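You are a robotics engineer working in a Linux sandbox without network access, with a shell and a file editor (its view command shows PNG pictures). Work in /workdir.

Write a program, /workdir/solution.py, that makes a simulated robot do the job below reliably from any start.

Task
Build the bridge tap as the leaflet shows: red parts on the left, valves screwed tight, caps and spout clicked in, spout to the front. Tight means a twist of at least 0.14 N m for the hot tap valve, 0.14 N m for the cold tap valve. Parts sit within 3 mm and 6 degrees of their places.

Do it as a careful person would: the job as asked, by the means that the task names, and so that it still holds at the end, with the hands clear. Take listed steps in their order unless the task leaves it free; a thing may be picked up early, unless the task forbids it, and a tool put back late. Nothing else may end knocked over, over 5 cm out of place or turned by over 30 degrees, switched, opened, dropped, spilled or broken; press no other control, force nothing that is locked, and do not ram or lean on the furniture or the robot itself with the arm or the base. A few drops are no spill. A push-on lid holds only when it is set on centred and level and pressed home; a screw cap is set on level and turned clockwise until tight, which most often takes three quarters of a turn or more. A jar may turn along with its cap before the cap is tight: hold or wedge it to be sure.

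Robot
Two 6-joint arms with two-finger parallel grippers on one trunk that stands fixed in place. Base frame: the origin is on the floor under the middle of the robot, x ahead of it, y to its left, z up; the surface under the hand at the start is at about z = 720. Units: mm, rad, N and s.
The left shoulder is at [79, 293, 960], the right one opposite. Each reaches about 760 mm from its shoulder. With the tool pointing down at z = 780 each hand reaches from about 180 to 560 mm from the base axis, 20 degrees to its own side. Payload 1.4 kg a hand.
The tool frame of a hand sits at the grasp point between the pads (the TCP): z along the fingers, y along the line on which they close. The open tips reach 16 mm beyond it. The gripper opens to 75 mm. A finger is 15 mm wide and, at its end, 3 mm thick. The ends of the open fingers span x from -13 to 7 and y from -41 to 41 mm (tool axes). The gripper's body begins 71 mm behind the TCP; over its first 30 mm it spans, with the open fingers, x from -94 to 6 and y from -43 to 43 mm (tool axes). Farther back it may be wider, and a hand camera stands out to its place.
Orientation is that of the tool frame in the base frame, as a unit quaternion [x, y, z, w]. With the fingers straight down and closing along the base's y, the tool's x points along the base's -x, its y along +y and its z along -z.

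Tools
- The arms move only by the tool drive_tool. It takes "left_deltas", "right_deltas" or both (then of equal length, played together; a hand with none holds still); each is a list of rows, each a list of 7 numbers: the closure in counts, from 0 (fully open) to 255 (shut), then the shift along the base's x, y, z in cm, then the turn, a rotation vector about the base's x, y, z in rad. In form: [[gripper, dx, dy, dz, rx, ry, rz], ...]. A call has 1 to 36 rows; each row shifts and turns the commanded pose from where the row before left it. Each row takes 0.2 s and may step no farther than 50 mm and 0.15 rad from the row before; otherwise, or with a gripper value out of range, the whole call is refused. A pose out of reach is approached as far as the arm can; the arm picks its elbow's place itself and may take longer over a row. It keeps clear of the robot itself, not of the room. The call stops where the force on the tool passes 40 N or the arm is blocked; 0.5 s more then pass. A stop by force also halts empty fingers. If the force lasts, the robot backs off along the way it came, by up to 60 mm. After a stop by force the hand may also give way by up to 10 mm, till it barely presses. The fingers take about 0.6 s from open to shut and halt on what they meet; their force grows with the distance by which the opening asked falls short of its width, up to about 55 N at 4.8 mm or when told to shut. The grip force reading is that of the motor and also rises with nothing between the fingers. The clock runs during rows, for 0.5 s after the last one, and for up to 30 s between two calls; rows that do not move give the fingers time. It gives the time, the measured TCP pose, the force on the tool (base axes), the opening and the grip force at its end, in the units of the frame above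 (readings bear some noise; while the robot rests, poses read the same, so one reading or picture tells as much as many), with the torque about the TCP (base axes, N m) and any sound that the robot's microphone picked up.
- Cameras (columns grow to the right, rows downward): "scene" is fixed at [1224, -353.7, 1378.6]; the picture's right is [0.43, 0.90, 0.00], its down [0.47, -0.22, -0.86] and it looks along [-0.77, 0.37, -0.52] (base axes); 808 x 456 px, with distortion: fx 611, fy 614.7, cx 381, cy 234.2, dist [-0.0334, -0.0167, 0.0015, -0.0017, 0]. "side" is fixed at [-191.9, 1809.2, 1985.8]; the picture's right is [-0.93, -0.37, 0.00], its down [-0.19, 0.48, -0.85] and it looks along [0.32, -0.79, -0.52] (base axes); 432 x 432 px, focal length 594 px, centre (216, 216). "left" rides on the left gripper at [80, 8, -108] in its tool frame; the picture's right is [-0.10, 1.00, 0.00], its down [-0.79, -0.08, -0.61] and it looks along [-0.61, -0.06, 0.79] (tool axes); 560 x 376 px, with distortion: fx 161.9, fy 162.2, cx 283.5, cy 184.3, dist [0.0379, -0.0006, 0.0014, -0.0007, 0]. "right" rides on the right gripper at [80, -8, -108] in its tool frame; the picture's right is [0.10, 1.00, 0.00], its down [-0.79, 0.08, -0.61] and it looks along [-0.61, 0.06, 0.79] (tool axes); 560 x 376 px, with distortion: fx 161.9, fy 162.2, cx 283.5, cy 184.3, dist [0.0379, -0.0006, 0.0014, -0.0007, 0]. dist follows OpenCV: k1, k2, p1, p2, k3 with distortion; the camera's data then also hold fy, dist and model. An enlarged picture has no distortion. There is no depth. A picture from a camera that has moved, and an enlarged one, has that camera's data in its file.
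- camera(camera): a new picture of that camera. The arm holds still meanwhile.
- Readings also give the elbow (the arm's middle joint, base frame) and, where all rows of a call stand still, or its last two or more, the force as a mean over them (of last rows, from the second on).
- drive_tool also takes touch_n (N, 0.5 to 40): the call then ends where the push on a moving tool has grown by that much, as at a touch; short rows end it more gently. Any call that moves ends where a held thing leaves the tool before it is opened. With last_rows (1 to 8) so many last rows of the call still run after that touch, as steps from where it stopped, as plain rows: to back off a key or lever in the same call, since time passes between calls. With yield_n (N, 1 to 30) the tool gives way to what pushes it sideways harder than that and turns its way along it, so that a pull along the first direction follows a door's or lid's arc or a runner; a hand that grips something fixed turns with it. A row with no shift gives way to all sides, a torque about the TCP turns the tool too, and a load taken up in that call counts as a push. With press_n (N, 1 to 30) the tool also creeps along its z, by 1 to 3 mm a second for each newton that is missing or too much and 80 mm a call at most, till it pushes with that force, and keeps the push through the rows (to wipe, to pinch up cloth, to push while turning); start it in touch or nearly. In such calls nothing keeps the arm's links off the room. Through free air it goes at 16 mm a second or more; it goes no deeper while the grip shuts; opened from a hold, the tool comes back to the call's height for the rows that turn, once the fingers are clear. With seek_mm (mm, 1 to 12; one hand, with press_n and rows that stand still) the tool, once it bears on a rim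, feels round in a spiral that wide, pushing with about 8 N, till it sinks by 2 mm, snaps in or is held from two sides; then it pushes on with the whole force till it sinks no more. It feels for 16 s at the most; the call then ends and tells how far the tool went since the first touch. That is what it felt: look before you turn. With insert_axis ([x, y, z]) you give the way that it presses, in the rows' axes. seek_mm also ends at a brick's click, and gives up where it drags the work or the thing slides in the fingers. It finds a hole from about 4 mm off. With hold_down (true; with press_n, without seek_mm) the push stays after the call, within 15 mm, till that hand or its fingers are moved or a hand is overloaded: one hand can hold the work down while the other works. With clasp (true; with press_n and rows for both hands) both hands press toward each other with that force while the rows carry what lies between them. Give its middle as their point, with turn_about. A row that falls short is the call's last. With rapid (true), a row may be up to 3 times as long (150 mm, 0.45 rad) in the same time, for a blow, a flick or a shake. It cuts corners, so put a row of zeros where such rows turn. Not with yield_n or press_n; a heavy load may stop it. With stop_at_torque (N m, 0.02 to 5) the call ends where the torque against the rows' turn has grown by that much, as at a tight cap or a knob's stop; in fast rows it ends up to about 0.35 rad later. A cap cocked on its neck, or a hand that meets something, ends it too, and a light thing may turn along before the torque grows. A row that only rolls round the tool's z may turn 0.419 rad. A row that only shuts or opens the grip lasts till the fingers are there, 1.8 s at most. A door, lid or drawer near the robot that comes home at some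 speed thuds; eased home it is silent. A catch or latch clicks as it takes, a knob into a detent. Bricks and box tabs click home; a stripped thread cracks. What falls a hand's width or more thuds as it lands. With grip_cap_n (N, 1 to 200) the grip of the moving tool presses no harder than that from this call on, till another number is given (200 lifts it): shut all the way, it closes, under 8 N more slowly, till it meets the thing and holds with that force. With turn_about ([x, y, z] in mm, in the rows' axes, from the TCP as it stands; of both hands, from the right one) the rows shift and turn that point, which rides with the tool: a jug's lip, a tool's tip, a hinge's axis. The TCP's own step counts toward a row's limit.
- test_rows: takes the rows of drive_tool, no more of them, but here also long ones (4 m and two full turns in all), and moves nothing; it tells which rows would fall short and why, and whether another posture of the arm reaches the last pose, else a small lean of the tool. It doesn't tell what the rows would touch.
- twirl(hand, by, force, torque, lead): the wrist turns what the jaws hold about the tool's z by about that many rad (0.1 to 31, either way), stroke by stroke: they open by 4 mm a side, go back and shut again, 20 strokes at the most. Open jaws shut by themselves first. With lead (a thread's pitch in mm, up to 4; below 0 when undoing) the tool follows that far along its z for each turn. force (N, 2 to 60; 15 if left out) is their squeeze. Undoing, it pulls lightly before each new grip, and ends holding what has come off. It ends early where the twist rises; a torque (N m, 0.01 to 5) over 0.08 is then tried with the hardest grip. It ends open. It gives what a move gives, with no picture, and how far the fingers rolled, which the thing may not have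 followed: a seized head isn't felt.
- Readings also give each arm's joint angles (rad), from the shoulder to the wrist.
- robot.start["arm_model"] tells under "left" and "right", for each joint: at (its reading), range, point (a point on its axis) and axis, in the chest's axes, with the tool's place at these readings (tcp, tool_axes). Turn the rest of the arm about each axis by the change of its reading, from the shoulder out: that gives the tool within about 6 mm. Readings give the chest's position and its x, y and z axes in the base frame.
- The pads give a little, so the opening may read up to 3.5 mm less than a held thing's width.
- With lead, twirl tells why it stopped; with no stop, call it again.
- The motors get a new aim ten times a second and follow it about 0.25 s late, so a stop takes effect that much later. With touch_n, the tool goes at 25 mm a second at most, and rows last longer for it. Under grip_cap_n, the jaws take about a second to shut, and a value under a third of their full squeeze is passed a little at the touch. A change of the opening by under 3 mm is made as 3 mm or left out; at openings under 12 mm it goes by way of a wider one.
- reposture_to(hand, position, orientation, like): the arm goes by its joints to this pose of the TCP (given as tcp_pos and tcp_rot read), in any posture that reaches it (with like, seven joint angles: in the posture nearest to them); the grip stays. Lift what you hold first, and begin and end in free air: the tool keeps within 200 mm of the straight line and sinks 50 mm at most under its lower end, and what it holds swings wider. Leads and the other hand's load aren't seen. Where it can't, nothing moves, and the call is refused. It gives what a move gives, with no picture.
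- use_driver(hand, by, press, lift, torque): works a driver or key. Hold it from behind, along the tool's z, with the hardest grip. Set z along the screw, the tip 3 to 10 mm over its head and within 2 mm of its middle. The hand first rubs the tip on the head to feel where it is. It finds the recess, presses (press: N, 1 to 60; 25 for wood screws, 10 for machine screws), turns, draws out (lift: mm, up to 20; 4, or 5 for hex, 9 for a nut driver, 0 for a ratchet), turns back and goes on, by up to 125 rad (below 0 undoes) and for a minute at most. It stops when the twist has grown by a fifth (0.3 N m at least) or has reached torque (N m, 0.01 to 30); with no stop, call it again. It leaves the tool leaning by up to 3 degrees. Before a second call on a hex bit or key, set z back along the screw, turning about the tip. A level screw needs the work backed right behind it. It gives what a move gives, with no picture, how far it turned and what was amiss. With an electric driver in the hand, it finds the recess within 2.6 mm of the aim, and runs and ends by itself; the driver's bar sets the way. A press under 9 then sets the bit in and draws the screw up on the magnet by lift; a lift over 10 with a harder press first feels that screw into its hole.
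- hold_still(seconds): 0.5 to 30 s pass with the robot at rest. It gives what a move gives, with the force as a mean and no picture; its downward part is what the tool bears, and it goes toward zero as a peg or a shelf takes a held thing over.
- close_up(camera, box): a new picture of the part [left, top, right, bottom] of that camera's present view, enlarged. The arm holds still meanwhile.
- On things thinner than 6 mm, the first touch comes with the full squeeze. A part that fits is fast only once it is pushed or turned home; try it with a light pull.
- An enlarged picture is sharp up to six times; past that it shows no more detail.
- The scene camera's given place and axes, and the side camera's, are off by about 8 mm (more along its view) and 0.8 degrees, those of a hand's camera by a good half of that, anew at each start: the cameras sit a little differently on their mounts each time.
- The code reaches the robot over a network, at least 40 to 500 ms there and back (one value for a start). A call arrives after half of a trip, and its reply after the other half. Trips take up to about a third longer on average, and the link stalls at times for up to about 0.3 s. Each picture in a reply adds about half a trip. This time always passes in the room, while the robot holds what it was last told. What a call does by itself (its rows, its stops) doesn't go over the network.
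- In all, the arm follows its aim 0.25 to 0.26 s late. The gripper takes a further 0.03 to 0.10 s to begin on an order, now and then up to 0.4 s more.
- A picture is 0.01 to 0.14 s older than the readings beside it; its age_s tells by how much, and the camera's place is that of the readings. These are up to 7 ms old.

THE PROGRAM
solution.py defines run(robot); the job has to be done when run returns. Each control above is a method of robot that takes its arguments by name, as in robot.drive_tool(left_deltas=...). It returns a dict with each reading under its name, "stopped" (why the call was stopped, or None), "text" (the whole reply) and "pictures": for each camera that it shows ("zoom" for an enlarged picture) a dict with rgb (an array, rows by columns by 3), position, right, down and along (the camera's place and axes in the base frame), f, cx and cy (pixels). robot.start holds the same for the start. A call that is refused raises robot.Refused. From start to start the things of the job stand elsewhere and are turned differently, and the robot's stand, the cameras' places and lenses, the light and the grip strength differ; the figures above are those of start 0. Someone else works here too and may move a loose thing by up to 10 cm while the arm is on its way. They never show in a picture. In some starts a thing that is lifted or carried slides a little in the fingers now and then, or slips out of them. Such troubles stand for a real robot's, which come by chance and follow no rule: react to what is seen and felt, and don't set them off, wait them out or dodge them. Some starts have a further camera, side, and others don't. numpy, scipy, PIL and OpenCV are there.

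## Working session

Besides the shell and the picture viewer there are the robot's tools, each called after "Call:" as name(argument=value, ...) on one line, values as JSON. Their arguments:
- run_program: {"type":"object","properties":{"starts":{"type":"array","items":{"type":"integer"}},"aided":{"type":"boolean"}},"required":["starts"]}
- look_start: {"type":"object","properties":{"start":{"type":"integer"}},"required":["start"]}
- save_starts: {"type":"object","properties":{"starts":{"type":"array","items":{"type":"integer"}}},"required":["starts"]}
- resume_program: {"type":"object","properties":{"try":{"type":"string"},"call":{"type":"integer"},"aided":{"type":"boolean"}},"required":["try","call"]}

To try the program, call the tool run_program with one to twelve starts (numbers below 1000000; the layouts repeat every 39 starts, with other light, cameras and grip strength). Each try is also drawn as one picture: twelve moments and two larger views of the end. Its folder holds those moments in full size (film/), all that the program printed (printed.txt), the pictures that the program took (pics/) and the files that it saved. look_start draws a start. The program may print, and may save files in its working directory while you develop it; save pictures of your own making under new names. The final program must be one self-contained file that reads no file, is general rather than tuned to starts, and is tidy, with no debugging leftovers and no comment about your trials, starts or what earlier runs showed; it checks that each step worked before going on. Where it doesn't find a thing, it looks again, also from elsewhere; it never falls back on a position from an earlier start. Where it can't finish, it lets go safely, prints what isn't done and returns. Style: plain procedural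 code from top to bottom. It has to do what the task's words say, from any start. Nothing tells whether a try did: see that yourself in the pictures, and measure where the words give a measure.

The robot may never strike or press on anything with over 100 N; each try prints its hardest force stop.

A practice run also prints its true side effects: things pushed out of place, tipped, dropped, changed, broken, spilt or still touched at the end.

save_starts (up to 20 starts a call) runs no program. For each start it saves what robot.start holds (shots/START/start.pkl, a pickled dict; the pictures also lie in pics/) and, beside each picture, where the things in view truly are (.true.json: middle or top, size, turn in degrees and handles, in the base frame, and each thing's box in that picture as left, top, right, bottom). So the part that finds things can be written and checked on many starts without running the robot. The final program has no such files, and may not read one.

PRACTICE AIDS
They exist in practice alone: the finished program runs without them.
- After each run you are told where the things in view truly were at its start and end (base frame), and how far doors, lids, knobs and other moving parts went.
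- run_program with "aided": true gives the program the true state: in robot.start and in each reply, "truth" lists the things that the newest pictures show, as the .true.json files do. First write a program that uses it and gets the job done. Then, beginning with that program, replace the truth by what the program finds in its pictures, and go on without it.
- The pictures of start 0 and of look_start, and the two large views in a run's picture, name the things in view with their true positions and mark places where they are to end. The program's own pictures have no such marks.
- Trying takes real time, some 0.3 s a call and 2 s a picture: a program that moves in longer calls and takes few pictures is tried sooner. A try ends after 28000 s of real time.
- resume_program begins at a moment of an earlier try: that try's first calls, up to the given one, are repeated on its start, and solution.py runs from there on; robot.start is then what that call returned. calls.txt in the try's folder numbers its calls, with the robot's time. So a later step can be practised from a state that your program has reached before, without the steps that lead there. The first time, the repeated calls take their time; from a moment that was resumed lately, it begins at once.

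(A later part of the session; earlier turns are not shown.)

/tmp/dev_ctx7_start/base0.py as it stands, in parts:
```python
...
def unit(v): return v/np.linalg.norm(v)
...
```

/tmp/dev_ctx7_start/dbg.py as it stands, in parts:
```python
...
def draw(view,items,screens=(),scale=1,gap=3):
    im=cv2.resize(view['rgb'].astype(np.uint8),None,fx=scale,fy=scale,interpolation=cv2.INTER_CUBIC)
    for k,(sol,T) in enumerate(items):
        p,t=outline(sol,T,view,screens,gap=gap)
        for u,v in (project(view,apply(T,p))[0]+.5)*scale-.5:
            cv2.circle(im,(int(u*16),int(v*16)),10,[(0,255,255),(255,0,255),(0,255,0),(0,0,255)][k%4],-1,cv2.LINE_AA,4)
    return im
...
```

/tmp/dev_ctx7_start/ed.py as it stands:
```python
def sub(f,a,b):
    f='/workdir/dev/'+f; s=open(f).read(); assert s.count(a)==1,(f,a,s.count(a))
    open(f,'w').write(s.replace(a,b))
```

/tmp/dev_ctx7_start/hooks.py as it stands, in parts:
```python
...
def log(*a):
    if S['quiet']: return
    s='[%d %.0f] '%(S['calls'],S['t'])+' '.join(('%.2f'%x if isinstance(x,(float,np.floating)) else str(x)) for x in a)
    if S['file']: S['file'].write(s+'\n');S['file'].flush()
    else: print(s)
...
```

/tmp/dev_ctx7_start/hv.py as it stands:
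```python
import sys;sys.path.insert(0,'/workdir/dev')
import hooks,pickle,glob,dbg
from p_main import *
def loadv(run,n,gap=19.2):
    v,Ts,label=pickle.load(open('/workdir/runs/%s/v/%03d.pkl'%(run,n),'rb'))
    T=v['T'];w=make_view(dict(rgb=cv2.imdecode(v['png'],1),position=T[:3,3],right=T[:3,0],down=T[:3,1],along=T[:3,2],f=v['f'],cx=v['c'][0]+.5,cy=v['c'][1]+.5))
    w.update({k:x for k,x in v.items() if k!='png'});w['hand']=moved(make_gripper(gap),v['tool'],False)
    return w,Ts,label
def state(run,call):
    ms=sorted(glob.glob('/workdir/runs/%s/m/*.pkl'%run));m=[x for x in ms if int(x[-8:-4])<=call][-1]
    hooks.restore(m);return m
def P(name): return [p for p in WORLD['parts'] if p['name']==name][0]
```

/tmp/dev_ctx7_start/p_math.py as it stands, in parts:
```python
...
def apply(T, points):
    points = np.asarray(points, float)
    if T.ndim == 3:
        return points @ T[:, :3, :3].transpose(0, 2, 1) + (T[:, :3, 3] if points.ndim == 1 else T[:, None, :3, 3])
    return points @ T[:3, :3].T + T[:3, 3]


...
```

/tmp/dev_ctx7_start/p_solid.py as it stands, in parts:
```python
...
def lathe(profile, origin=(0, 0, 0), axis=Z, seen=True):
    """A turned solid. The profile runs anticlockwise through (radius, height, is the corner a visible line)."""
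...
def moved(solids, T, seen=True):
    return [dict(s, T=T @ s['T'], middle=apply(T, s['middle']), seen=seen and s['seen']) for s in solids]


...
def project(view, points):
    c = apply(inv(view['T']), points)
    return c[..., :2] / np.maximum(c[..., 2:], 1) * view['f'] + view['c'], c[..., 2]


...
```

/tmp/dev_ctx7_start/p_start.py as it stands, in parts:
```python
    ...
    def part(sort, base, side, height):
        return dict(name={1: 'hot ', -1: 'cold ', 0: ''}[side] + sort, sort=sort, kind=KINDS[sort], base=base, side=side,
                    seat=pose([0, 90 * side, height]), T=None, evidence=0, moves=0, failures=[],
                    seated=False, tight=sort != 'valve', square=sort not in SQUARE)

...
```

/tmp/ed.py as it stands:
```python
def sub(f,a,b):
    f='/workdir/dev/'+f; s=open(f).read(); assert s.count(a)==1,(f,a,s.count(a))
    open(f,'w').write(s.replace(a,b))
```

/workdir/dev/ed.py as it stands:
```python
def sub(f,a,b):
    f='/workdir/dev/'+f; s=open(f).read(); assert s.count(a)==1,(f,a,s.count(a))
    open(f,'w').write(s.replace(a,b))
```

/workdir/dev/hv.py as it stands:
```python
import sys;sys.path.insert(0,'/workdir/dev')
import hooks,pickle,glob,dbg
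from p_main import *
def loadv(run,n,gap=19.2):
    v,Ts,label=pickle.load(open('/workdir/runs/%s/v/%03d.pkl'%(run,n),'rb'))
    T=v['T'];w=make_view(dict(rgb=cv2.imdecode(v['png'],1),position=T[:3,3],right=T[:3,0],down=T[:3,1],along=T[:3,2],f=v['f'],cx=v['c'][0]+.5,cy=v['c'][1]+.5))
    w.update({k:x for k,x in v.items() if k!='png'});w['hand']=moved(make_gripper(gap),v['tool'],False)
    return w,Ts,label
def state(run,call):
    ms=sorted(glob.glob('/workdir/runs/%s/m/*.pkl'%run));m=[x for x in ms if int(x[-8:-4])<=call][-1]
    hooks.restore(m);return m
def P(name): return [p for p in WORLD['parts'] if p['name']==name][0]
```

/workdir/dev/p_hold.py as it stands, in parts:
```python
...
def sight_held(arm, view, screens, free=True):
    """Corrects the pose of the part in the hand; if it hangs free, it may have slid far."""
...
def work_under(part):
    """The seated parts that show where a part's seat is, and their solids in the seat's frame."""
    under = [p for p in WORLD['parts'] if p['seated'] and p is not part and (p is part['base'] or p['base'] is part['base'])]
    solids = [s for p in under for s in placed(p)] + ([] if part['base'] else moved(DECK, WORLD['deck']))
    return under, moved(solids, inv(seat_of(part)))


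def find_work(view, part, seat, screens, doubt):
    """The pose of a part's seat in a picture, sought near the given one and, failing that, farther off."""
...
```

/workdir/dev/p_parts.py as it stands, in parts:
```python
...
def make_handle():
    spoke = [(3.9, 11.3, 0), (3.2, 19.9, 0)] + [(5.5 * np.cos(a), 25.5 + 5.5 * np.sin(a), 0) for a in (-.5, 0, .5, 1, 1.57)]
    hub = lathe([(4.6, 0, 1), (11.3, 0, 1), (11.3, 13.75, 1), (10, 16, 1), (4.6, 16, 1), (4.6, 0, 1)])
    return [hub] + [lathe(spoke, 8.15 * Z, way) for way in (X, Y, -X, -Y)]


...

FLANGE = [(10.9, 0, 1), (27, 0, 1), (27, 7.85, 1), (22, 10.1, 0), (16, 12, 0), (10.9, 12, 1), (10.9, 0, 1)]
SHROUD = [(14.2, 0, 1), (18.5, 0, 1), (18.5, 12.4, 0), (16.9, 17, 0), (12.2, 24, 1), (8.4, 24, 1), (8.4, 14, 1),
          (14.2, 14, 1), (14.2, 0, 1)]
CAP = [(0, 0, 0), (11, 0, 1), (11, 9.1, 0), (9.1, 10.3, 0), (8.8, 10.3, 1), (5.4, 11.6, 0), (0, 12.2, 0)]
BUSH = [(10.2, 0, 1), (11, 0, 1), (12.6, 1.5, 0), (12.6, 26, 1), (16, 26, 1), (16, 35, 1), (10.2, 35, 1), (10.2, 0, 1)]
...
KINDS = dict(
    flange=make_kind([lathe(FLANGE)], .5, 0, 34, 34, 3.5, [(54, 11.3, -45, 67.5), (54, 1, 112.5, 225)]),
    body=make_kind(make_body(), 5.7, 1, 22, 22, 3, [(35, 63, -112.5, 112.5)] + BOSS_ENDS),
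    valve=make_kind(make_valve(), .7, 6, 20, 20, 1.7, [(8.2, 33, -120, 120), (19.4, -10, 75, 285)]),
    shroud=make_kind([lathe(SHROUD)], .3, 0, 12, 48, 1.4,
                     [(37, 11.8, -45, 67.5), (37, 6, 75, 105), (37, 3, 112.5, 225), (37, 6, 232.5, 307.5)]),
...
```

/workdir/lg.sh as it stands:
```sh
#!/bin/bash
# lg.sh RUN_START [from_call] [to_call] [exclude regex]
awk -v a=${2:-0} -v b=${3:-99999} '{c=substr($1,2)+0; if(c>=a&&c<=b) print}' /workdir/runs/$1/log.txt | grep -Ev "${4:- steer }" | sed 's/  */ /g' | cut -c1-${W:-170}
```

```bash
cd /workdir; cat > dev/bias2.py <<'EOF'
import sys,re,collections
from hv import *
from multiprocessing import Pool
hooks.S['quiet']=True
np.set_printoptions(precision=1,suppress=True)
def cases(runs,sorts):
    out=[]
    for run in sorted(sum([glob.glob('/workdir/runs/%s_start*'%r) for r in runs],[])):
        try: L=open(run+'/log.txt').read().split('\n')
        except: continue
        name=last=None
        for l in L:
            m=re.search(r'^\[(\d+) .*MARK lined (.*) cpu',l)
            if m: name=m.group(2);call=int(m.group(1));first=last
            m=re.search(r'#(\d+) seat ',l)
            if m: last=int(m.group(1))
            if re.search(r'#(\d+) seated ',l) and last and name:
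                if name.split()[-1] in sorts: out.append((run.split('/')[-1],call,name,first,last))
                last=name=None
    return out
def one(c):
    run,call,name,first,last=c
    state(run,call);part=P(name);arm=[a for a in ARMS.values() if a['part'] is part][0]
    v,(S,C),_=loadv(run,last,arm['gap']);arm['held']=inv(v['tool'])@C;kind=part['kind']
    for i in range(3):
        sight_held(arm,v,moved(work_under(part)[1],S),False);C=v['tool']@arm['held']
        S=find_work(v,part,S,v['hand']+moved(kind['solids'],C),3)
    off=(C-S)[:3,3];sight=unit(C[:3,3]-v['T'][:3,3]);a=unit(sight[:2])
    return part['sort'],off[:2]@a,off[2],arm['share']*100,v['share']*100
def test(tag,cs):
    with Pool(8) as p: R=p.map(one,cs)
    for s in sorted({r[0] for r in R}):
        x=np.array([r[1:] for r in R if r[0]==s]);print(tag,s,len(x),np.median(x,0),np.std(x,0),flush=True)
if __name__=='__main__':
    cs=cases(['036','034'],('shroud','handle','cap'))
    test('base',cs)
    for r in (18.2,18.0):
        KINDS['shroud']['solids']=[lathe([(x*r/18.5 if x>15 else x,z,l) for x,z,l in SHROUD])]
        test(r,cs)
EOF
nproc; time ./py dev/bias2.py
```

```text
2
base cap 32 [ 1.4  0.7 61.5 42.3] [1.8 0.7 7.2 5.3]
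base handle 33 [-3.2  1.1 37.6 51.8] [1.2 0.4 4.2 5.3]
base shroud 32 [ 2.8 -1.  53.7 56.5] [1.  0.7 8.4 6. ]
18.2 cap 32 [ 1.5  0.6 61.5 43.9] [1.5 0.5 7.2 5.4]
18.2 handle 33 [-1.7  0.6 37.8 46.4] [0.8 0.3 4.3 5.5]
18.2 shroud 32 [ 1.4 -0.9 49.2 56.3] [ 1.1  0.5 10.   5.7]
18.0 cap 32 [ 1.6  0.5 61.5 42.7] [1.5 0.5 7.2 5. ]
18.0 handle 33 [-1.1  0.5 37.8 44.4] [1.2 0.5 4.4 5.8]
18.0 shroud 32 [ 0.5 -0.8 45.3 56.8] [ 1.6  0.5 10.6  6.6]
real	1m23.834s
user	2m41.603s
sys	0m1.611s
```

```bash
cd /workdir; cat > dev/shr.py <<'EOF'
from bias2 import *
ims=[]
for run in ('036_start19','036_start27','036_start6','036_start32'):
    L=open('/workdir/runs/%s/log.txt'%run).read().split('\n')
    name=None
    for l in L:
        m=re.search(r'^\[(\d+) .*MARK lined (.*) cpu',l)
        if m: name=m.group(2);call=int(m.group(1))
        m=re.search(r'#(\d+) seated ',l)
        if m and name=='hot shroud':
            n=int(m.group(1));state(run,call);part=P(name)
            v,(S,C),_=loadv(run,n,50)
            im=np.ascontiguousarray(dbg.draw(v,[(work_under(part)[1],S),(part['kind']['solids'],S)],v['hand'],gap=9)[::-1,::-1])
            uv=np.array(im.shape[1::-1])-project(v,apply(S,[0,0,12.]))[0];w=110
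            x,y=int(uv[0]),int(uv[1]);im=cv2.copyMakeBorder(im,w,w,w,w,0)[y:y+2*w,x:x+2*w]
            ims.append(cv2.resize(im,(660,660),interpolation=cv2.INTER_CUBIC));break
cv2.imwrite('/tmp/m.png',np.vstack([np.hstack(ims[:2]),np.hstack(ims[2:])])[:,:,::-1])
EOF
./py dev/shr.py
```

```text
(no output)
```

View /tmp/m.png

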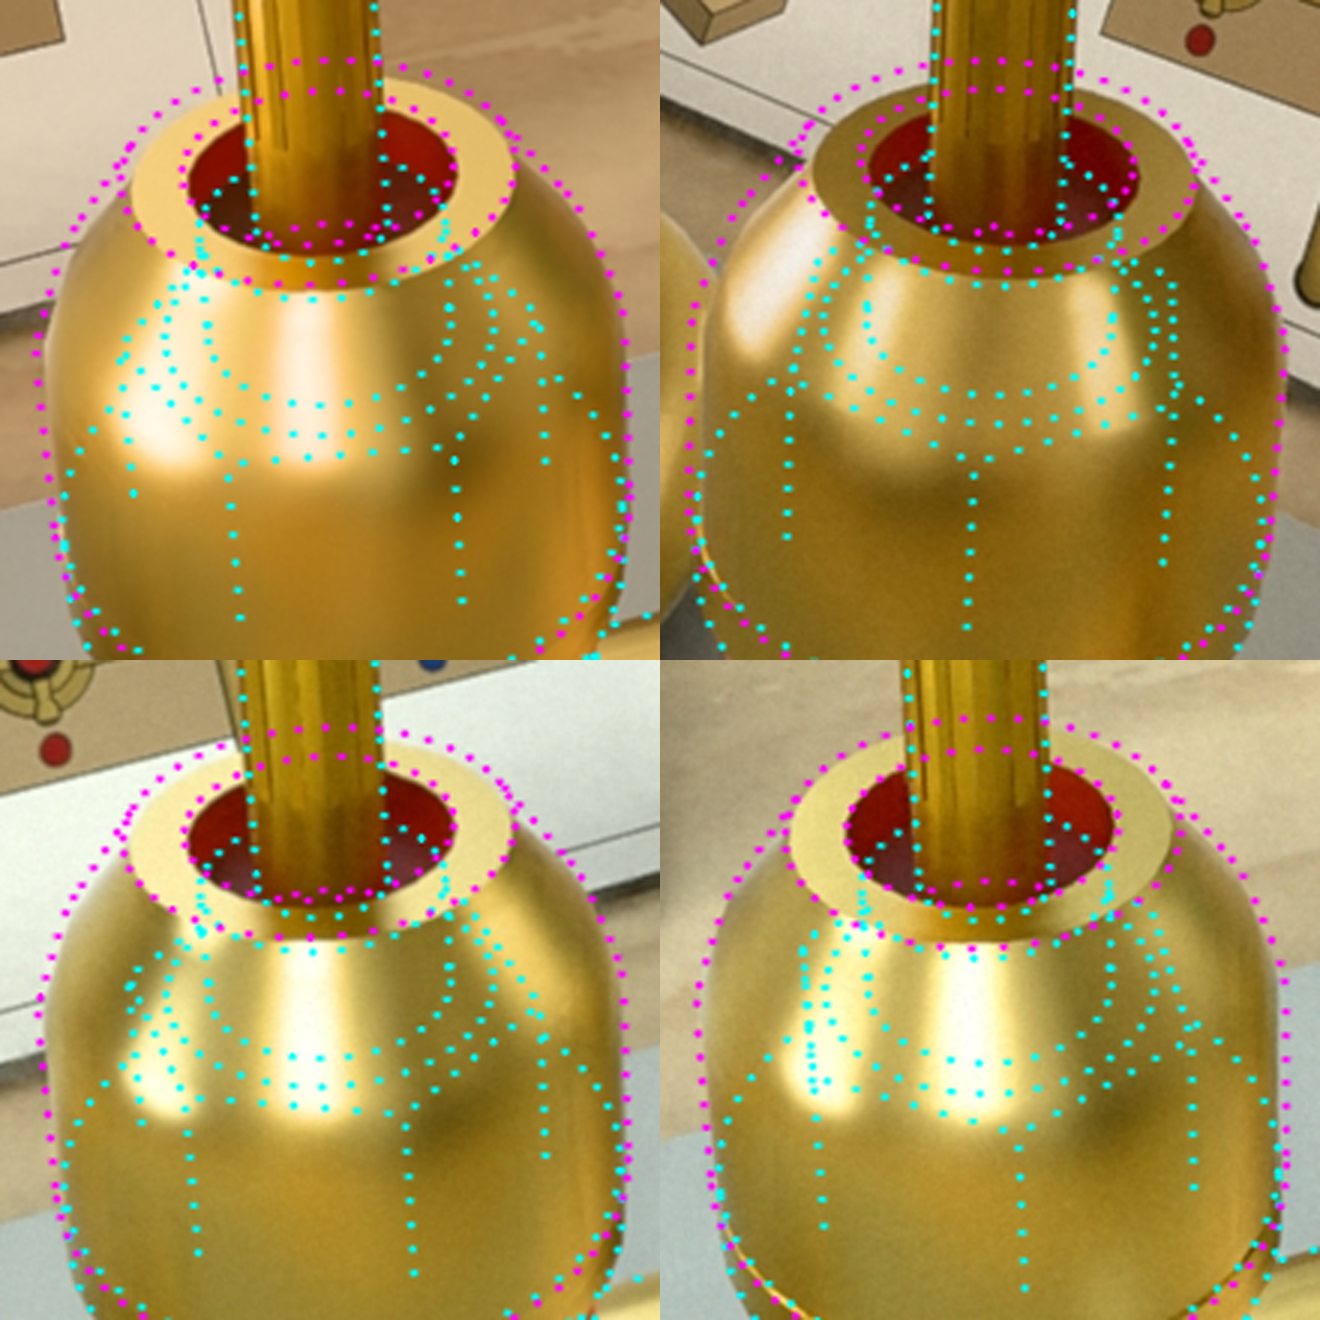

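```bash
cd /workdir; cat > dev/shr2.py <<'EOF'
from bias2 import *
from scipy.optimize import least_squares
# profile fit on views of seated shrouds, seat from the work fit
V=[]
for run in sorted(glob.glob('/workdir/runs/03[46]_start*')):
    try: L=open(run+'/log.txt').read().split('\n')
    except: continue
    name=None
    for l in L:
        m=re.search(r'^\[(\d+) .*MARK lined (.*) cpu',l)
        if m: name=m.group(2);call=int(m.group(1))
        m=re.search(r'#(\d+) seated ',l)
        if m and name and 'shroud' in name:
            v,(S,C),_=loadv(run.split('/')[-1],int(m.group(1)),50);V.append((v,S,C));name=None
print(len(V))
def prof(p):
    R,k1,r2,z2,rt,H,rh=p
    return [lathe([(14.2, 0, 1), (R, 0, 1), (R, k1, 0), (r2, z2, 0), (rt, H, 1), (rh, H, 1), (rh, 14, 1),(14.2, 14, 1), (14.2, 0, 1)])]
def score(p,show=False):
    s=prof(p);out=[]
    for v,S,C in V:
        T,sh,_=fit(s,S,[v],[.5,.5,.3,.003,.003,.01],None,v['hand'],8)
        sight=unit((S[:3,3]-v['T'][:3,3])*[1,1,0]);out.append((sh*100,(T-S)[:3,3]@sight,(T-S)[2,3]))
    out=np.array(out)
    if show: print(np.round(p,2).tolist(),out.mean(0).round(2).tolist(),flush=True)
    return out[:,0].mean()-3*(out[:,1].mean()**2+out[:,2].mean()**2)
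p=np.array([18.5,12.4,16.9,17,12.2,24,8.4]);best=score(p,1)
for it in range(3):
    for i,d in enumerate([.12,.8,.15,.3,.1,.2,.1]):
        for sg in(-1,1):
            while True:
                q=p.copy();q[i]+=sg*d;s=score(q)
                if s>best: p,best=q,s
                else: break
    score(p,1)
EOF
time ./py dev/shr2.py
```

```text
32
[18.5, 12.4, 16.9, 17.0, 12.2, 24.0, 8.4] [40.01, 1.05, -1.21]
[18.14, 12.4, 16.75, 17.0, 11.9, 23.8, 8.2] [48.55, 0.03, -0.48]
[18.02, 12.4, 16.6, 16.7, 11.8, 23.8, 8.2] [50.06, -0.43, -0.21]
[18.02, 12.4, 16.75, 16.4, 11.8, 23.8, 8.2] [50.24, -0.43, -0.21]
real	0m15.583s
user	0m15.381s
sys	0m0.101s
```

```bash
cd /workdir; cat > dev/shr3.py <<'EOF'
from bias2 import *
def prof(p):
    R,k1,r2,z2,rt,H,rh,ri=p
    return [lathe([(ri, 0, 1), (R, 0, 1), (R, k1, 0), (r2, z2, 0), (rt, H, 1), (rh, H, 1), (rh, 14, 1),(ri, 14, 1), (ri, 0, 1)])]
if __name__=='__main__':
    cs=cases(['036','034'],('shroud','handle','cap'))
    for p in ([18.05,12.4,16.7,16.6,11.85,23.8,8.2,14.2],[18.15,12.4,16.7,16.6,11.9,23.7,8.2,13.9]):
        KINDS['shroud']['solids']=prof(p);test(p,cs)
EOF
sed -i 's/Pool(8)/Pool(2)/' dev/bias2.py; time ./py dev/shr3.py
```

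```text
[18.05, 12.4, 16.7, 16.6, 11.85, 23.8, 8.2, 14.2] cap 32 [ 1.4  0.5 61.5 43.8] [1.6 0.5 7.2 5.8]
[18.05, 12.4, 16.7, 16.6, 11.85, 23.8, 8.2, 14.2] handle 33 [-0.9  0.2 37.8 46.9] [0.9 0.4 4.1 5. ]
[18.05, 12.4, 16.7, 16.6, 11.85, 23.8, 8.2, 14.2] shroud 32 [-0.5 -0.3 45.3 62.3] [ 0.8  0.3 10.4  7.2]
[18.15, 12.4, 16.7, 16.6, 11.9, 23.7, 8.2, 13.9] cap 32 [ 2.3  0.5 61.5 42.8] [1.7 0.5 7.2 5. ]
[18.15, 12.4, 16.7, 16.6, 11.9, 23.7, 8.2, 13.9] handle 33 [-1.4  0.2 37.9 47.6] [1.1 0.4 4.1 5.3]
[18.15, 12.4, 16.7, 16.6, 11.9, 23.7, 8.2, 13.9] shroud 32 [-0.3 -0.2 44.9 63.8] [ 0.9  0.3 10.4  7. ]
real	1m2.735s
user	1m53.043s
sys	0m0.925s
```

```bash
cd /workdir; cat > dev/shr4.py <<'EOF'
from bias2 import *
if __name__=='__main__':
    cs=cases(['036','034'],('shroud','handle','cap'))
    for s in (.985,.975):
        KINDS['shroud']['solids']=[lathe([(x*s,z*s,l) for x,z,l in SHROUD])];test(s,cs)
    run,call,name,first,last=cs[0]
    ims=[]
    for run,call,name,first,last in [c for c in cs if 'shroud' in c[2]][::5][:4]:
        state(run,call);part=P(name);arm=[a for a in ARMS.values() if a['part'] is part][0]
        v,(S,C),_=loadv(run,first,arm['gap']);arm['held']=inv(v['tool'])@C
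        for i in range(3): sight_held(arm,v,moved(work_under(part)[1],S),False);C=v['tool']@arm['held']
        im=np.ascontiguousarray(dbg.draw(v,[(part['kind']['solids'],C)],v['hand'],gap=9)[::-1,::-1])
        uv=np.array(im.shape[1::-1])-project(v,apply(C,[0,0,10.]))[0];w=130
        x,y=int(uv[0]),int(uv[1]);im=cv2.copyMakeBorder(im,w,w,w,w,0)[y:y+2*w,x:x+2*w]
        ims.append(cv2.resize(im,(660,660),interpolation=cv2.INTER_CUBIC))
    cv2.imwrite('/tmp/m.png',np.vstack([np.hstack(ims[:2]),np.hstack(ims[2:])])[:,:,::-1])
EOF
time ./py dev/shr4.py
```

```text
0.985 cap 32 [ 2.4  0.5 61.5 41.6] [1.7 0.6 7.2 4.8]
0.985 handle 33 [-1.7  0.4 37.8 46.3] [1.  0.4 4.2 5.4]
0.985 shroud 32 [ 0.3 -0.2 48.7 57.9] [ 1.1  0.3 11.   7.5]
0.975 cap 32 [ 2.5  0.4 61.5 41.3] [1.7 0.6 7.2 4.7]
0.975 handle 33 [-0.4 -0.3 38.1 44.8] [1.4 0.6 4.3 4.9]
0.975 shroud 32 [-1.1  0.2 42.6 65.1] [ 0.9  0.3 10.   7. ]
real	1m9.857s
user	2m4.179s
sys	0m0.998s
```

View /tmp/m.png

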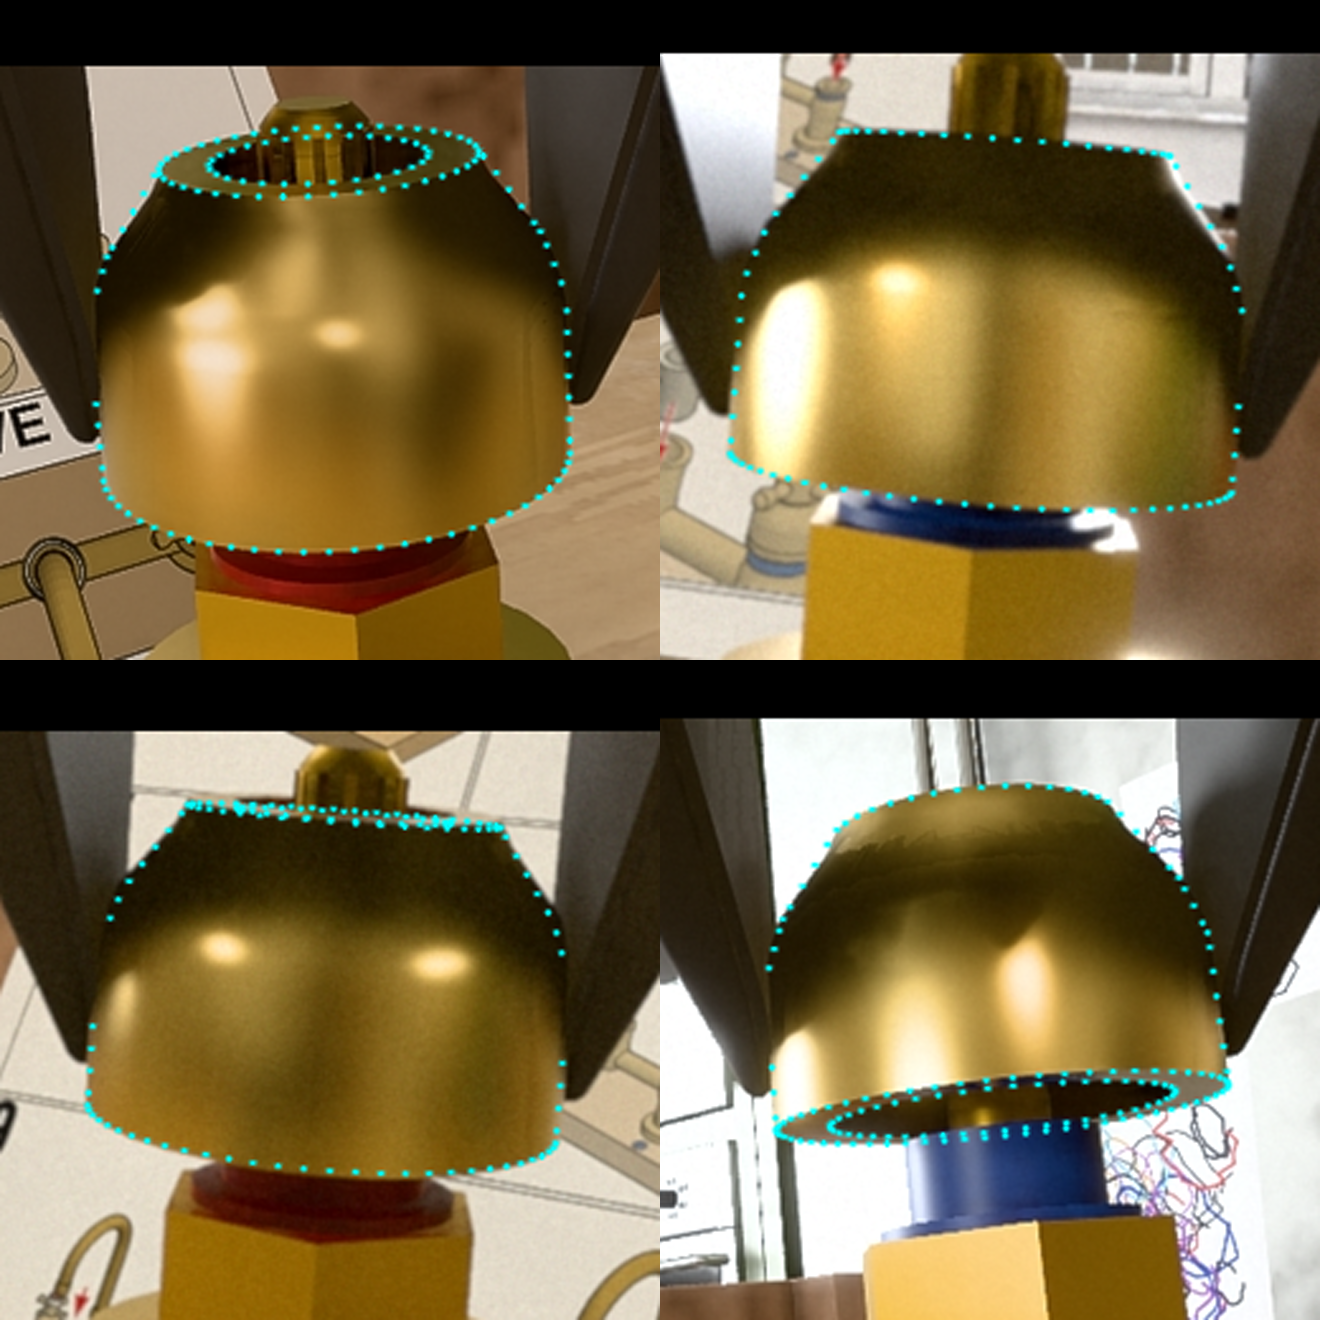

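```bash
cd /workdir/dev; python3 - <<'EOF'
from ed import sub
sub('p_parts.py','''SHROUD = [(14.2, 0, 1), (18.5, 0, 1), (18.5, 12.4, 0), (16.9, 17, 0), (12.2, 24, 1), (8.4, 24, 1), (8.4, 14, 1),
          (14.2, 14, 1), (14.2, 0, 1)]''','''SHROUD = [(13.9, 0, 1), (18.1, 0, 1), (18.1, 12.2, 0), (16.6, 16.6, 0), (11.9, 23.6, 1), (8.2, 23.6, 1), (8.2, 14, 1),
          (13.9, 14, 1), (13.9, 0, 1)]''')
EOF
cat > shr5.py <<'EOF'
from bias2 import *
def scaled(solids,s):
    out=[]
    for x in solids:
        n=lathe([(r*s,z*s,l) for (r,z),l in zip(x['rz'],x['line'])],x['T'][:3,3]*s,x['T'][:3,2]);out.append(n)
    return out
if __name__=='__main__':
    cs=cases(['036','034'],('shroud','handle','cap'));test('base',cs)
    H=KINDS['handle']['solids'];C=KINDS['cap']['solids'];F=KINDS['flange']['solids']
    cs=[c for c in cs if 'shroud' not in c[2]]
    KINDS['handle']['solids']=scaled(H,1.01);test('handle 1.01',cs)
    KINDS['cap']['solids']=scaled(C,.985);test('cap .985',[c for c in cs if 'cap' in c[2]])
    cs=cases(['036','034'],('flange',));test('base',cs)
    KINDS['flange']['solids']=scaled(F,.988);test('flange .988',cs)
EOF
cd ..; time ./py dev/shr5.py
```

```text
base cap 32 [ 2.4  0.4 61.5 42.2] [1.7 0.5 7.2 4.8]
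base handle 33 [-0.9 -0.  37.9 46.8] [1.2 0.5 4.2 5.1]
base shroud 32 [-0.6 -0.1 43.5 64.7] [ 0.9  0.3 10.4  7.2]
handle 1.01 cap 32 [ 1.   0.8 61.5 41. ] [1.7 0.7 7.2 4.9]
handle 1.01 handle 33 [ 0.9 -0.6 39.1 47. ] [1.  0.5 4.4 5.1]
cap .985 cap 32 [-1.   1.2 59.9 41. ] [1.4 0.8 7.1 4.9]
base flange 45 [ 2.6 -1.6 60.2 48.7] [ 3.8  1.8  7.6 11. ]
flange .988 flange 45 [ 0.8 -0.9 58.6 48.6] [ 3.8  1.7  7.4 11.1]
real	1m28.191s
user	2m40.744s
sys	0m1.463s
```

```bash
cd /workdir/dev; python3 - <<'EOF'
from ed import sub
sub('p_parts.py','FLANGE = [(10.9, 0, 1), (27, 0, 1), (27, 7.85, 1), (22, 10.1, 0), (16, 12, 0), (10.9, 12, 1), (10.9, 0, 1)]','FLANGE = [(10.8, 0, 1), (26.7, 0, 1), (26.7, 7.75, 1), (21.7, 10, 0), (15.8, 11.9, 0), (10.8, 11.9, 1), (10.8, 0, 1)]')
sub('p_parts.py','CAP = [(0, 0, 0), (11, 0, 1), (11, 9.1, 0), (9.1, 10.3, 0), (8.8, 10.3, 1), (5.4, 11.6, 0), (0, 12.2, 0)]','CAP = [(0, 0, 0), (10.9, 0, 1), (10.9, 9, 0), (9, 10.2, 0), (8.7, 10.2, 1), (5.35, 11.5, 0), (0, 12.1, 0)]')
sub('p_parts.py','''    spoke = [(3.9, 11.3, 0), (3.2, 19.9, 0)] + [(5.5 * np.cos(a), 25.5 + 5.5 * np.sin(a), 0) for a in (-.5, 0, .5, 1, 1.57)]
    hub = lathe([(4.6, 0, 1), (11.3, 0, 1), (11.3, 13.75, 1), (10, 16, 1), (4.6, 16, 1), (4.6, 0, 1)])
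    return [hub] + [lathe(spoke, 8.15 * Z, way) for way in (X, Y, -X, -Y)]''','''    spoke = [(3.9, 11.35, 0), (3.2, 20, 0)] + [(5.53 * np.cos(a), 25.63 + 5.53 * np.sin(a), 0) for a in (-.5, 0, .5, 1, 1.57)]
    hub = lathe([(4.6, 0, 1), (11.35, 0, 1), (11.35, 13.8, 1), (10.05, 16.1, 1), (4.6, 16.1, 1), (4.6, 0, 1)])
    return [hub] + [lathe(spoke, 8.2 * Z, way) for way in (X, Y, -X, -Y)]''')
EOF
cd ..; cat runs/03[46]_start*/log.txt | grep -o "[^']*heard[^']*" | sed 's/[0-9.]\+/N/g' | sort | uniq -c | sort -rn | head -20
for r in runs/036_start{27,32,6,19,16,25,29,35,18}; do echo $r; awk '/MARK lined bush/{p=1} /MARK spout|MARK bush/{p=0} p' $r/log.txt | grep -E "seat|press|REPLY" | sed -E 's/^\[[0-9]+ [0-9]+\] //; s/seat [0-9.]+ \[[^]]*\] //' | cut -c1-90 | head -14 | tr '\n' ';' | sed -E 's/ +/ /g'; echo; done
```

```text
     45 heard: snap
      1 heard: pop
runs/036_start27
#227 held 0.59 [17.7 0.4 40.6] at [ 0.8 0.8 23.7];press 3 3 1;#228 held 0.57 [17.8 0.4 40.5] at [ 0.7 0.6 21.5];#229 held 0.60 [18. 0.4 40.3] at [ 0.7 0.6 21.4];press 9.00 10 1.20;#230 held 0.61 [18.2 0.4 40.1] at [ 0.7 0.6 14.9];press 9.00 16 1.20;#231 held 0.72 [18.6 0.3 39.7] at [-0.4 -0. 0.3];#232 seated 0.55 0.85 off [ 0.3 -0.1 -0.7] h 0.3 yaw -2.3;
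runs/036_start32
#238 held 0.70 [26.7 -0.3 35.1] at [-0.1 -0.1 23.9];press 3 3 1;#239 held 0.70 [26.7 -0.3 35.1] at [-0.1 -0. 22.6];#240 held 0.71 [28. -0.1 33.6] at [ 2.6 -0.9 20.6];press 9.00 10 1.20;#241 held 0.71 [28.2 -0.1 33.4] at [ 0.5 -0.1 16.5];press 9.00 16 1.20;#242 held 0.71 [28.1 -0.2 33.5] at [-0.6 0.5 6.3];press 6.98 22 0.00;#243 held 0.70 [26.3 -0.6 34.7] at [ 0.8 -0.2 0.1];#244 seated 0.61 0.79 off [ 1.4 -0.9 -0.1] h 0.5 yaw 15.6;
runs/036_start6
#219 held 0.63 [26.5 -0.3 34.7] at [ 0.1 0.3 23.1];press 3 3 1;#220 held 0.61 [26.5 -0.2 34.7] at [ 0.2 0.2 21.6];#221 held 0.65 [27.3 -0.2 33.9] at [ 0.3 0.1 21.3];press 9.00 10 1.20;#222 held 0.66 [27.5 -0.2 33.7] at [-0.4 0.1 16.2];press 9.00 16 1.20;#223 held 0.72 [27.6 -0.2 33.4] at [-0.5 0.4 0.4];#224 seated 0.60 0.73 off [2. 0.9 0.1] h 0.7 yaw -14.7;
runs/036_start19
#403 held 0.74 [22.2 0. 39.1] at [-0.5 -0.2 22.5];#404 held 0.73 [22.7 0.1 38.7] at [ 0.2 -0.4 21.5];press 9.00 10 1.20;#405 held 0.73 [23. 0.1 38.4] at [ 0.3 -0.1 13.9];press 9.00 16 1.20;#406 held 0.77 [22.8 -0.1 38.2] at [-0.6 -0. -0.1];#407 seated 0.58 0.78 off [ 0.1 -0.8 0.3] h -0.3 yaw -14.6;
runs/036_start16
#227 held 0.68 [19.2 0.2 41.3] at [ 0.3 0.7 23.3];press 3 3 1;#228 held 0.69 [19.2 0.2 41.2] at [ 0.3 0.7 20.5];#229 held 0.68 [19.4 0.2 41.1] at [ 0.4 0.8 20.3];press 9.00 10 1.20;#230 held 0.71 [19.5 0.2 41. ] at [ 0.7 0.9 15.6];press 9.00 16 1.20;#231 held 0.76 [19.8 0.1 40.7] at [ 0.3 0.6 -0.2];#232 seated 0.61 0.90 off [1.3 3.5 1. ] h 0.2 yaw -13.0;
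runs/036_start25
#212 held 0.75 [18.2 0.1 41.7] at [-0.2 -0.4 23.8];press 3 3 1;#213 held 0.74 [18.2 0.2 41.7] at [-0.1 -0.4 21.5];#214 held 0.76 [18.6 0.2 41.4] at [ 0. -0.5 21.3];press 9.00 10 1.20;#215 held 0.77 [18.7 0.2 41.4] at [ 0.3 -0.5 18.7];press 9.00 16 1.20;#216 held 0.76 [18.8 0.2 41.3] at [ 0.6 -0.3 13.1];press 9.00 22 0.00;#217 held 0.80 [18.8 -0. 40.9] at [ 0.3 -0.3 -0.4];#218 seated 0.67 0.86 off [0.4 0.5 1. ] h 0.0 yaw 15.9;
runs/036_start29
#225 held 0.53 [28.2 0. 31. ] at [ 0. 0.3 23.3];press 3 3 1;#226 held 0.53 [28.3 -0. 31.1] at [ 1. 0.5 21.6];#227 held 0.58 [28.4 0. 30.8] at [ 3.6 1.5 19.5];press 9.00 10 1.20;#228 held 0.50 [28.9 0.1 30.3] at [ 0.6 0.1 16.7];press 9.00 16 1.20;#229 held 0.58 [30. 0.1 29. ] at [-2.1 -1. 3.8];press 4.25 22 0.00;#230 held 0.48 [32.4 -0.7 25.8] at [-5.7 -2.9 0.3];#231 seated 0.58 0.68 off [2.5 0.4 0.7] h 0.8 yaw -46.5;
runs/036_start35
#219 held 0.59 [28.1 -0.3 35.2] at [ 0.1 0.5 23.6];press 3 3 1;#220 held 0.58 [28. -0.3 35.3] at [ 0.1 0.5 20.8];#221 held 0.59 [28.7 -0.4 34.5] at [ 1.9 0.5 19.9];press 9.00 10 1.20;#222 held 0.61 [28.8 -0.4 34.4] at [ 0.2 0.1 14.6];press 9.00 16 1.20;#223 held 0.69 [28.4 -0.3 34.7] at [ 0.1 -0.1 0.1];#224 seated 0.60 0.64 off [0.4 1.9 0.3] h 0.5 yaw -30.7;
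runs/036_start18
#329 held 0.47 [32.4 0.6 28.9] at [-0.2 -0.1 23. ];press 3 3 1;#330 held 0.44 [32.4 0.6 28.7] at [ 0. 0. 21.2];#331 held 0.49 [33.3 0.3 26.9] at [ 2.4 0.3 20.7];press 9.00 10 1.20;#332 held 0.56 [33.9 0.2 24.9] at [ 2.3 0.4 17. ];press 9.00 16 1.20;#333 held 0.63 [34.1 0.1 22.1] at [ 2. 0.4 10.7];press 9.00 22 0.00;REPLY ['stopped in row 10 (right hand): the arm was blocked; the commanded pose is now the;#334 held 0.66 [34.3 0.1 21.7] at [ 0.8 -0. 10.7];#335 seated 0.46 0.21 off [ 0.7 1.1 -1.8] h 12.9 yaw -29.0;
```

```bash
cd /workdir; for r in runs/036_start* runs/034_start*; do echo -n "${r##*/}: "; grep -E "MARK lined|press 3 [35] [12]" $r/log.txt | sed -E 's/.*MARK lined (hot |cold )?(...).*/ \2/; s/.*press 3 3 1.*/./; s/.*press 3 5 2.*/:/' | tr -d '\n'; echo; done; W=200 ./lg.sh 036_start18 570 700 "(steer|paint|spot|scan|overlook)" | head -90
```

```text
036_start16:  fla. fla. bod val. val. shr shr. han. han. cap. cap bus. spo
036_start18:  fla. fla. bod. val. val. shr. shr. han.: han.: han.: han.: han.: han.: han.: han.: han.: han.: han. han. cap cap.: bus.
036_start19:  fla. fla. bod val. val. shr shr.: shr.: shr.: shr.: shr shr shr.: han. han. cap cap. bus spo
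036_start21:  fla. fla. bod. val.
036_start25:  fla fla. bod val. val shr.: shr han. han. cap cap. bus. spo
036_start27:  fla. fla. bod. val val shr. shr. han. han. cap cap. bus. spo
036_start29:  fla. fla. bod val val. shr. shr. han. han. cap. cap bus. spo spo. spo
036_start30:  fla. fla. bod. val. val.
036_start32:  fla. fla. bod val val shr shr. han. han han. cap cap bus. spo.
036_start35:  fla. fla. bod. val val shr. shr shr. han. han cap cap. bus. spo. spo.: spo
036_start37:  fla. fla. bod val. val
036_start6:  fla.: fla. bod. val. val shr shr. han. han. cap. cap. bus. spo
034_start10:  fla. fla. bod val. val shr. shr. han. han. cap. cap bus.: bus. spo.
034_start13:  fla. fla. bod val. val shr. shr han. han. cap.: cap.: cap.: cap.: cap.: cap. cap.: cap. bus. spo
034_start18:  fla fla. bod val. val. shr. shr. han han.: han.: cap. cap. bus. spo.
034_start2:  fla fla fla fla fla fla fla. bod val. val shr. shr.: han. han. cap cap. bus. spo
034_start27:  fla. fla
034_start31:  fla. fla. bod. val. val shr. shr han. han. cap. cap bus. spo.
034_start32:  fla. fla.
034_start36:  fla fla
034_start37:  fla.: fla. bod val. val.: val.: shr. shr han. han. cap.: cap.: cap. cap bus. bus
034_start6:  fla. fla. bod. val. val. shr. shr. han. han. cap cap. bus. spo
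[570 1209] #181 seat 0.48 [ 0. 0.4 -0.1] held 0.46 [ 9.3 -0.1 17.4] at [ 2.8 0.8 -0.4]
[572 1211] #182 seat 0.49 [-0.2 -0.4 -0.5] held 0.47 [ 9.2 -0.2 17.5] at [ 3.1 0.9 -0.5]
[573 1212] TRUTH valve shroud [ 659. -130. 862. 0.] y-104
[576 1216] #183 seated 0.60 0.51 off [-0.3 -0.7 0.4] h -0.6 yaw -90.6
[576 1216] MARK hot handle cpu 116
[576 1216] PLAN hot handle -18.13 right [400. -55.18 718.31] 84 [1, 6] -0.21 -inf 0 0
[576 1216] travel right [ 462.98 -253.18 800.7 ] rows 18 spare 3.22
[578 1223] #184 hot handle 0.58 [-4.64 -0.32 -3.79]
[580 1226] #185 hot handle 0.44 [-0.71 2.36 0.12]
[583 1232] gripped hot handle 22.00 22.60
[584 1234] travel right [400. -55.18 793.31] rows 14 spare 4.00
[586 1238] #186 hold 0.44 [ 0.9 -0.1 27.5]
[588 1243] REPLY ['stopped in row 4 (right hand): the force on the tool passed its limit at 40 N (the readings are from after the stop); the commanded pose is now the measured one'] [[-0.8, -0.7, 0.1]
[589 1244] put down, over by 2.15
[590 1245] TRUTH cross handle [378. -69. 728. 1.] y89
[593 1249] #187 hot handle 0.54 [-0.18 0.41 1.85]
[593 1249] MARK hot handle cpu 119
[593 1249] PLAN hot handle -11.90 left None 84 [0, 13] -1.07 -10.84 0 0
[593 1249] travel right [ 270. -470. 986.31] rows 23 spare 4.00
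[594 1255] travel left [391.8 -51.57 793.84] rows 26 spare 4.00
[596 1262] #188 hot handle 0.52 [-5.42 -2.51 -1.68]
[598 1264] #189 hot handle 0.45 [-0.87 -0.22 -0.41]
[601 1269] gripped hot handle 21.80 22.60
[602 1272] travel left [666.42 69.72 935.78] rows 36 spare 2.00
[605 1282] #190 seat 0.44 [ 3.4 -1.8 -1.4] held 0.43 [13.7 -0.1 19.9] at [-2. 1.7 41.4]
[605 1282] line up 0 off [-3.09 2.22] 17.42 tilt [-0.86 -0.19 -1.11]
[609 1288] #191 seat 0.47 [ 0.4 -0.5 0. ] held 0.36 [13.5 0. 20.1] at [ 0.5 0.7 28. ]
[609 1288] line up 1 off [0.13 0.84] 4.03 tilt [-0.41 0.07 -0.82]
[613 1293] #192 seat 0.51 [ 1. 0.8 -0. ] held 0.41 [14. 0.1 19.7] at [-0.5 1.6 24.6]
[613 1293] line up 2 off [-0.55 1.65] 0.60 tilt [-1.17 -1.63 -0.29]
[617 1298] #193 seat 0.47 [-0.6 -0.4 0. ] held 0.38 [13.8 0.1 19.7] at [ 3.1 -0.4 32. ]
[617 1298] line up 3 off [ 2.51 -0.11] 7.96 tilt [ 0. -0.01 0.58]
[620 1302] #194 seat 0.47 [-0.2 0.6 0.2] held 0.41 [13.9 -0. 19.6] at [ 0.7 -0.8 33.5]
[620 1302] line up 4 off [-0.02 -0.46] 9.52 tilt [-0.31 -0.33 0.89]
[620 1302] MARK lined hot handle cpu 122
[622 1304] #195 seat 0.54 [ 0.6 0.2 -1.4] held 0.41 [13.8 0.1 19.6] at [ 0.1 -0.2 24.6]
[622 1304] press 3 3 1
[624 1310] #196 seat 0.50 [-0.5 -1.2 0.9] held 0.43 [14.2 0.1 19. ] at [ 0.9 -0.4 24.5]
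[624 1310] press 3 5 2
[626 1316] #197 seat 0.52 [ 0.2 -1. -0. ] held 0.44 [13.9 0.2 19.4] at [ 2. -0.8 24.6]
[628 1319] #198 seat 0.47 [ 5.1 -2.4 -1. ] held 0.45 [13.8 -0. 19.6] at [ 2. -1.8 31.9]
[628 1319] line up 0 off [ 1.43 -1.54] 7.85 tilt [-0.26 -1.33 1.33]
[632 1325] #199 seat 0.47 [0.7 0.8 0.3] held 0.42 [13.8 0. 19.6] at [ 1.5 -0.9 30.6]
[632 1325] line up 1 off [ 0.95 -0.64] 6.55 tilt [-0.89 -1.46 0.78]
[636 1330] #200 seat 0.47 [-0.8 -0.1 -0.3] held 0.43 [13.8 0.1 19.6] at [ 1.7 -0.4 31.8]
[636 1330] line up 2 off [ 1.11 -0.18] 7.79 tilt [-0.73 -1.41 0.49]
[640 1336] #201 seat 0.49 [-0.2 0.1 -0.1] held 0.43 [13.7 0.2 19.7] at [ 0.9 -0.6 27.6]
[640 1336] line up 3 off [ 0.63 -0.5 ] 3.65 tilt [-0.55 -1.42 0.25]
[644 1342] #202 seat 0.48 [-0. 0.8 0. ] held 0.43 [13.8 0.1 19.6] at [ 1.2 -0.7 28.4]
[644 1342] line up 4 off [ 0.79 -0.49] 4.40 tilt [-0.52 -1.03 0.77]
[648 1347] #203 seat 0.48 [ 0.1 -0.3 0.2] held 0.46 [13.9 -0. 19.4] at [ 2.1 -0.8 29.9]
[648 1347] line up 5 off [ 1.59 -0.57] 5.86 tilt [-0.29 -0.84 1.32]
[652 1352] #204 seat 0.49 [-0.5 -0.9 -0.2] held 0.42 [13.4 -0.1 20. ] at [ 1.8 -0.5 27.8]
[652 1352] line up 6 off [ 1.5 -0.39] 3.79 tilt [-0.09 -1.28 0.36]
[656 1358] #205 seat 0.48 [ 0.2 1.1 -0.2] held 0.44 [13.7 -0. 19.7] at [ 2.3 -1.6 31.4]
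[656 1358] line up 7 off [ 1.68 -1.33] 7.41 tilt [-0.53 -0.4 0.49]
[660 1364] #206 seat 0.49 [-0.7 -0.5 0.3] held 0.45 [13.8 0. 19.5] at [ 2.3 -0.3 31.1]
[660 1364] line up 8 off [ 1.73 -0.05] 7.12 tilt [-0.3 -0.67 0.13]
[664 1370] #207 seat 0.48 [ 1. -0.4 -0.4] held 0.43 [13.8 0.1 19.6] at [-0. -0. 29.3]
[664 1370] line up 9 off [-0.45 0.15] 5.32 tilt [-0.49 -1.1 0.21]
[664 1370] MARK lined hot handle cpu 128
[666 1372] #208 seat 0.54 [-0.1 -0.5 -1.1] held 0.44 [13.8 0.2 19.5] at [ 0.5 0.1 24.6]
[666 1372] press 3 3 1
[668 1377] #209 seat 0.50 [-0. -0.4 1.2] held 0.46 [13.7 0.2 19.5] at [ 1.8 -0.6 24.6]
[668 1377] press 3 5 2
[670 1384] #210 seat 0.52 [ 0. -0.9 -0.2] held 0.40 [13.7 0.1 19.5] at [ 2.6 -0.7 24.7]
[672 1386] #211 seat 0.45 [ 7.3 -3. 4.1] held 0.39 [13.4 0.1 19.3] at [ 2. -1.6 24.3]
[672 1386] line up 0 off [ 2. -1.54] 0.30 tilt [-0.94 -2.52 0.56]
[676 1392] #212 seat 0.51 [-2.1 0.5 -5.2] held 0.40 [13.5 -0. 19.3] at [ 1.7 -0.8 30.8]
[676 1392] line up 1 off [ 1.08 -0.59] 6.83 tilt [-1.02 -1.94 1.29]
[680 1399] #213 seat 0.49 [-0.4 0.2 -0.2] held 0.40 [13.3 -0. 19.6] at [ 3.1 -1.3 30.3]
[680 1399] line up 2 off [ 2.63 -1.06] 6.27 tilt [-0.58 -0.93 0.8 ]
[684 1404] #214 seat 0.48 [-0.7 0.5 -0. ] held 0.38 [13.2 -0.1 19.7] at [ 3.3 -1.1 32.7]
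[684 1404] line up 3 off [ 2.64 -0.79] 8.64 tilt [-0.36 -0.49 0.53]
[688 1410] #215 seat 0.49 [-0.2 -0.3 0.1] held 0.39 [13.2 -0.1 19.8] at [ 1.8 -0.7 30.4]
[688 1410] line up 4 off [ 1.32 -0.46] 6.37 tilt [-0.25 -0.73 0.52]
[692 1416] #216 seat 0.50 [-0.6 -0.9 0.2] held 0.38 [13.2 -0.1 19.7] at [ 1.5 -0.2 28.2]
[692 1416] line up 5 off [ 1.19 -0.1 ] 4.15 tilt [-0.34 -0.68 0.47]
[694 1418] #217 seat 0.48 [ 1. -0.4 0. ] held 0.39 [13.2 -0. 19.7] at [-0.9 0.6 26.8]
[694 1418] line up 6 off [-1.12 0.72] 2.82 tilt [-0.45 -1.15 0.25]
[696 1420] #218 seat 0.48 [-0.1 0.3 -0.5] held 0.37 [13.2 0. 19.6] at [ 0.5 -0.7 28.3]
[696 1420] line up 7 off [ 0.12 -0.56] 4.27 tilt [-0.25 -0.79 0.28]
[696 1420] MARK lined hot handle cpu 133
[698 1422] #219 seat 0.57 [-0.4 -0.4 -1.1] held 0.37 [13.3 0.1 19.4] at [ 0.7 -0.8 24.6]
[698 1422] press 3 3 1
[700 1428] #220 seat 0.52 [-0.2 0.3 1.3] held 0.36 [13.6 -0.1 19.2] at [ 1.8 -1.4 24.5]
[700 1428] press 3 5 2
```

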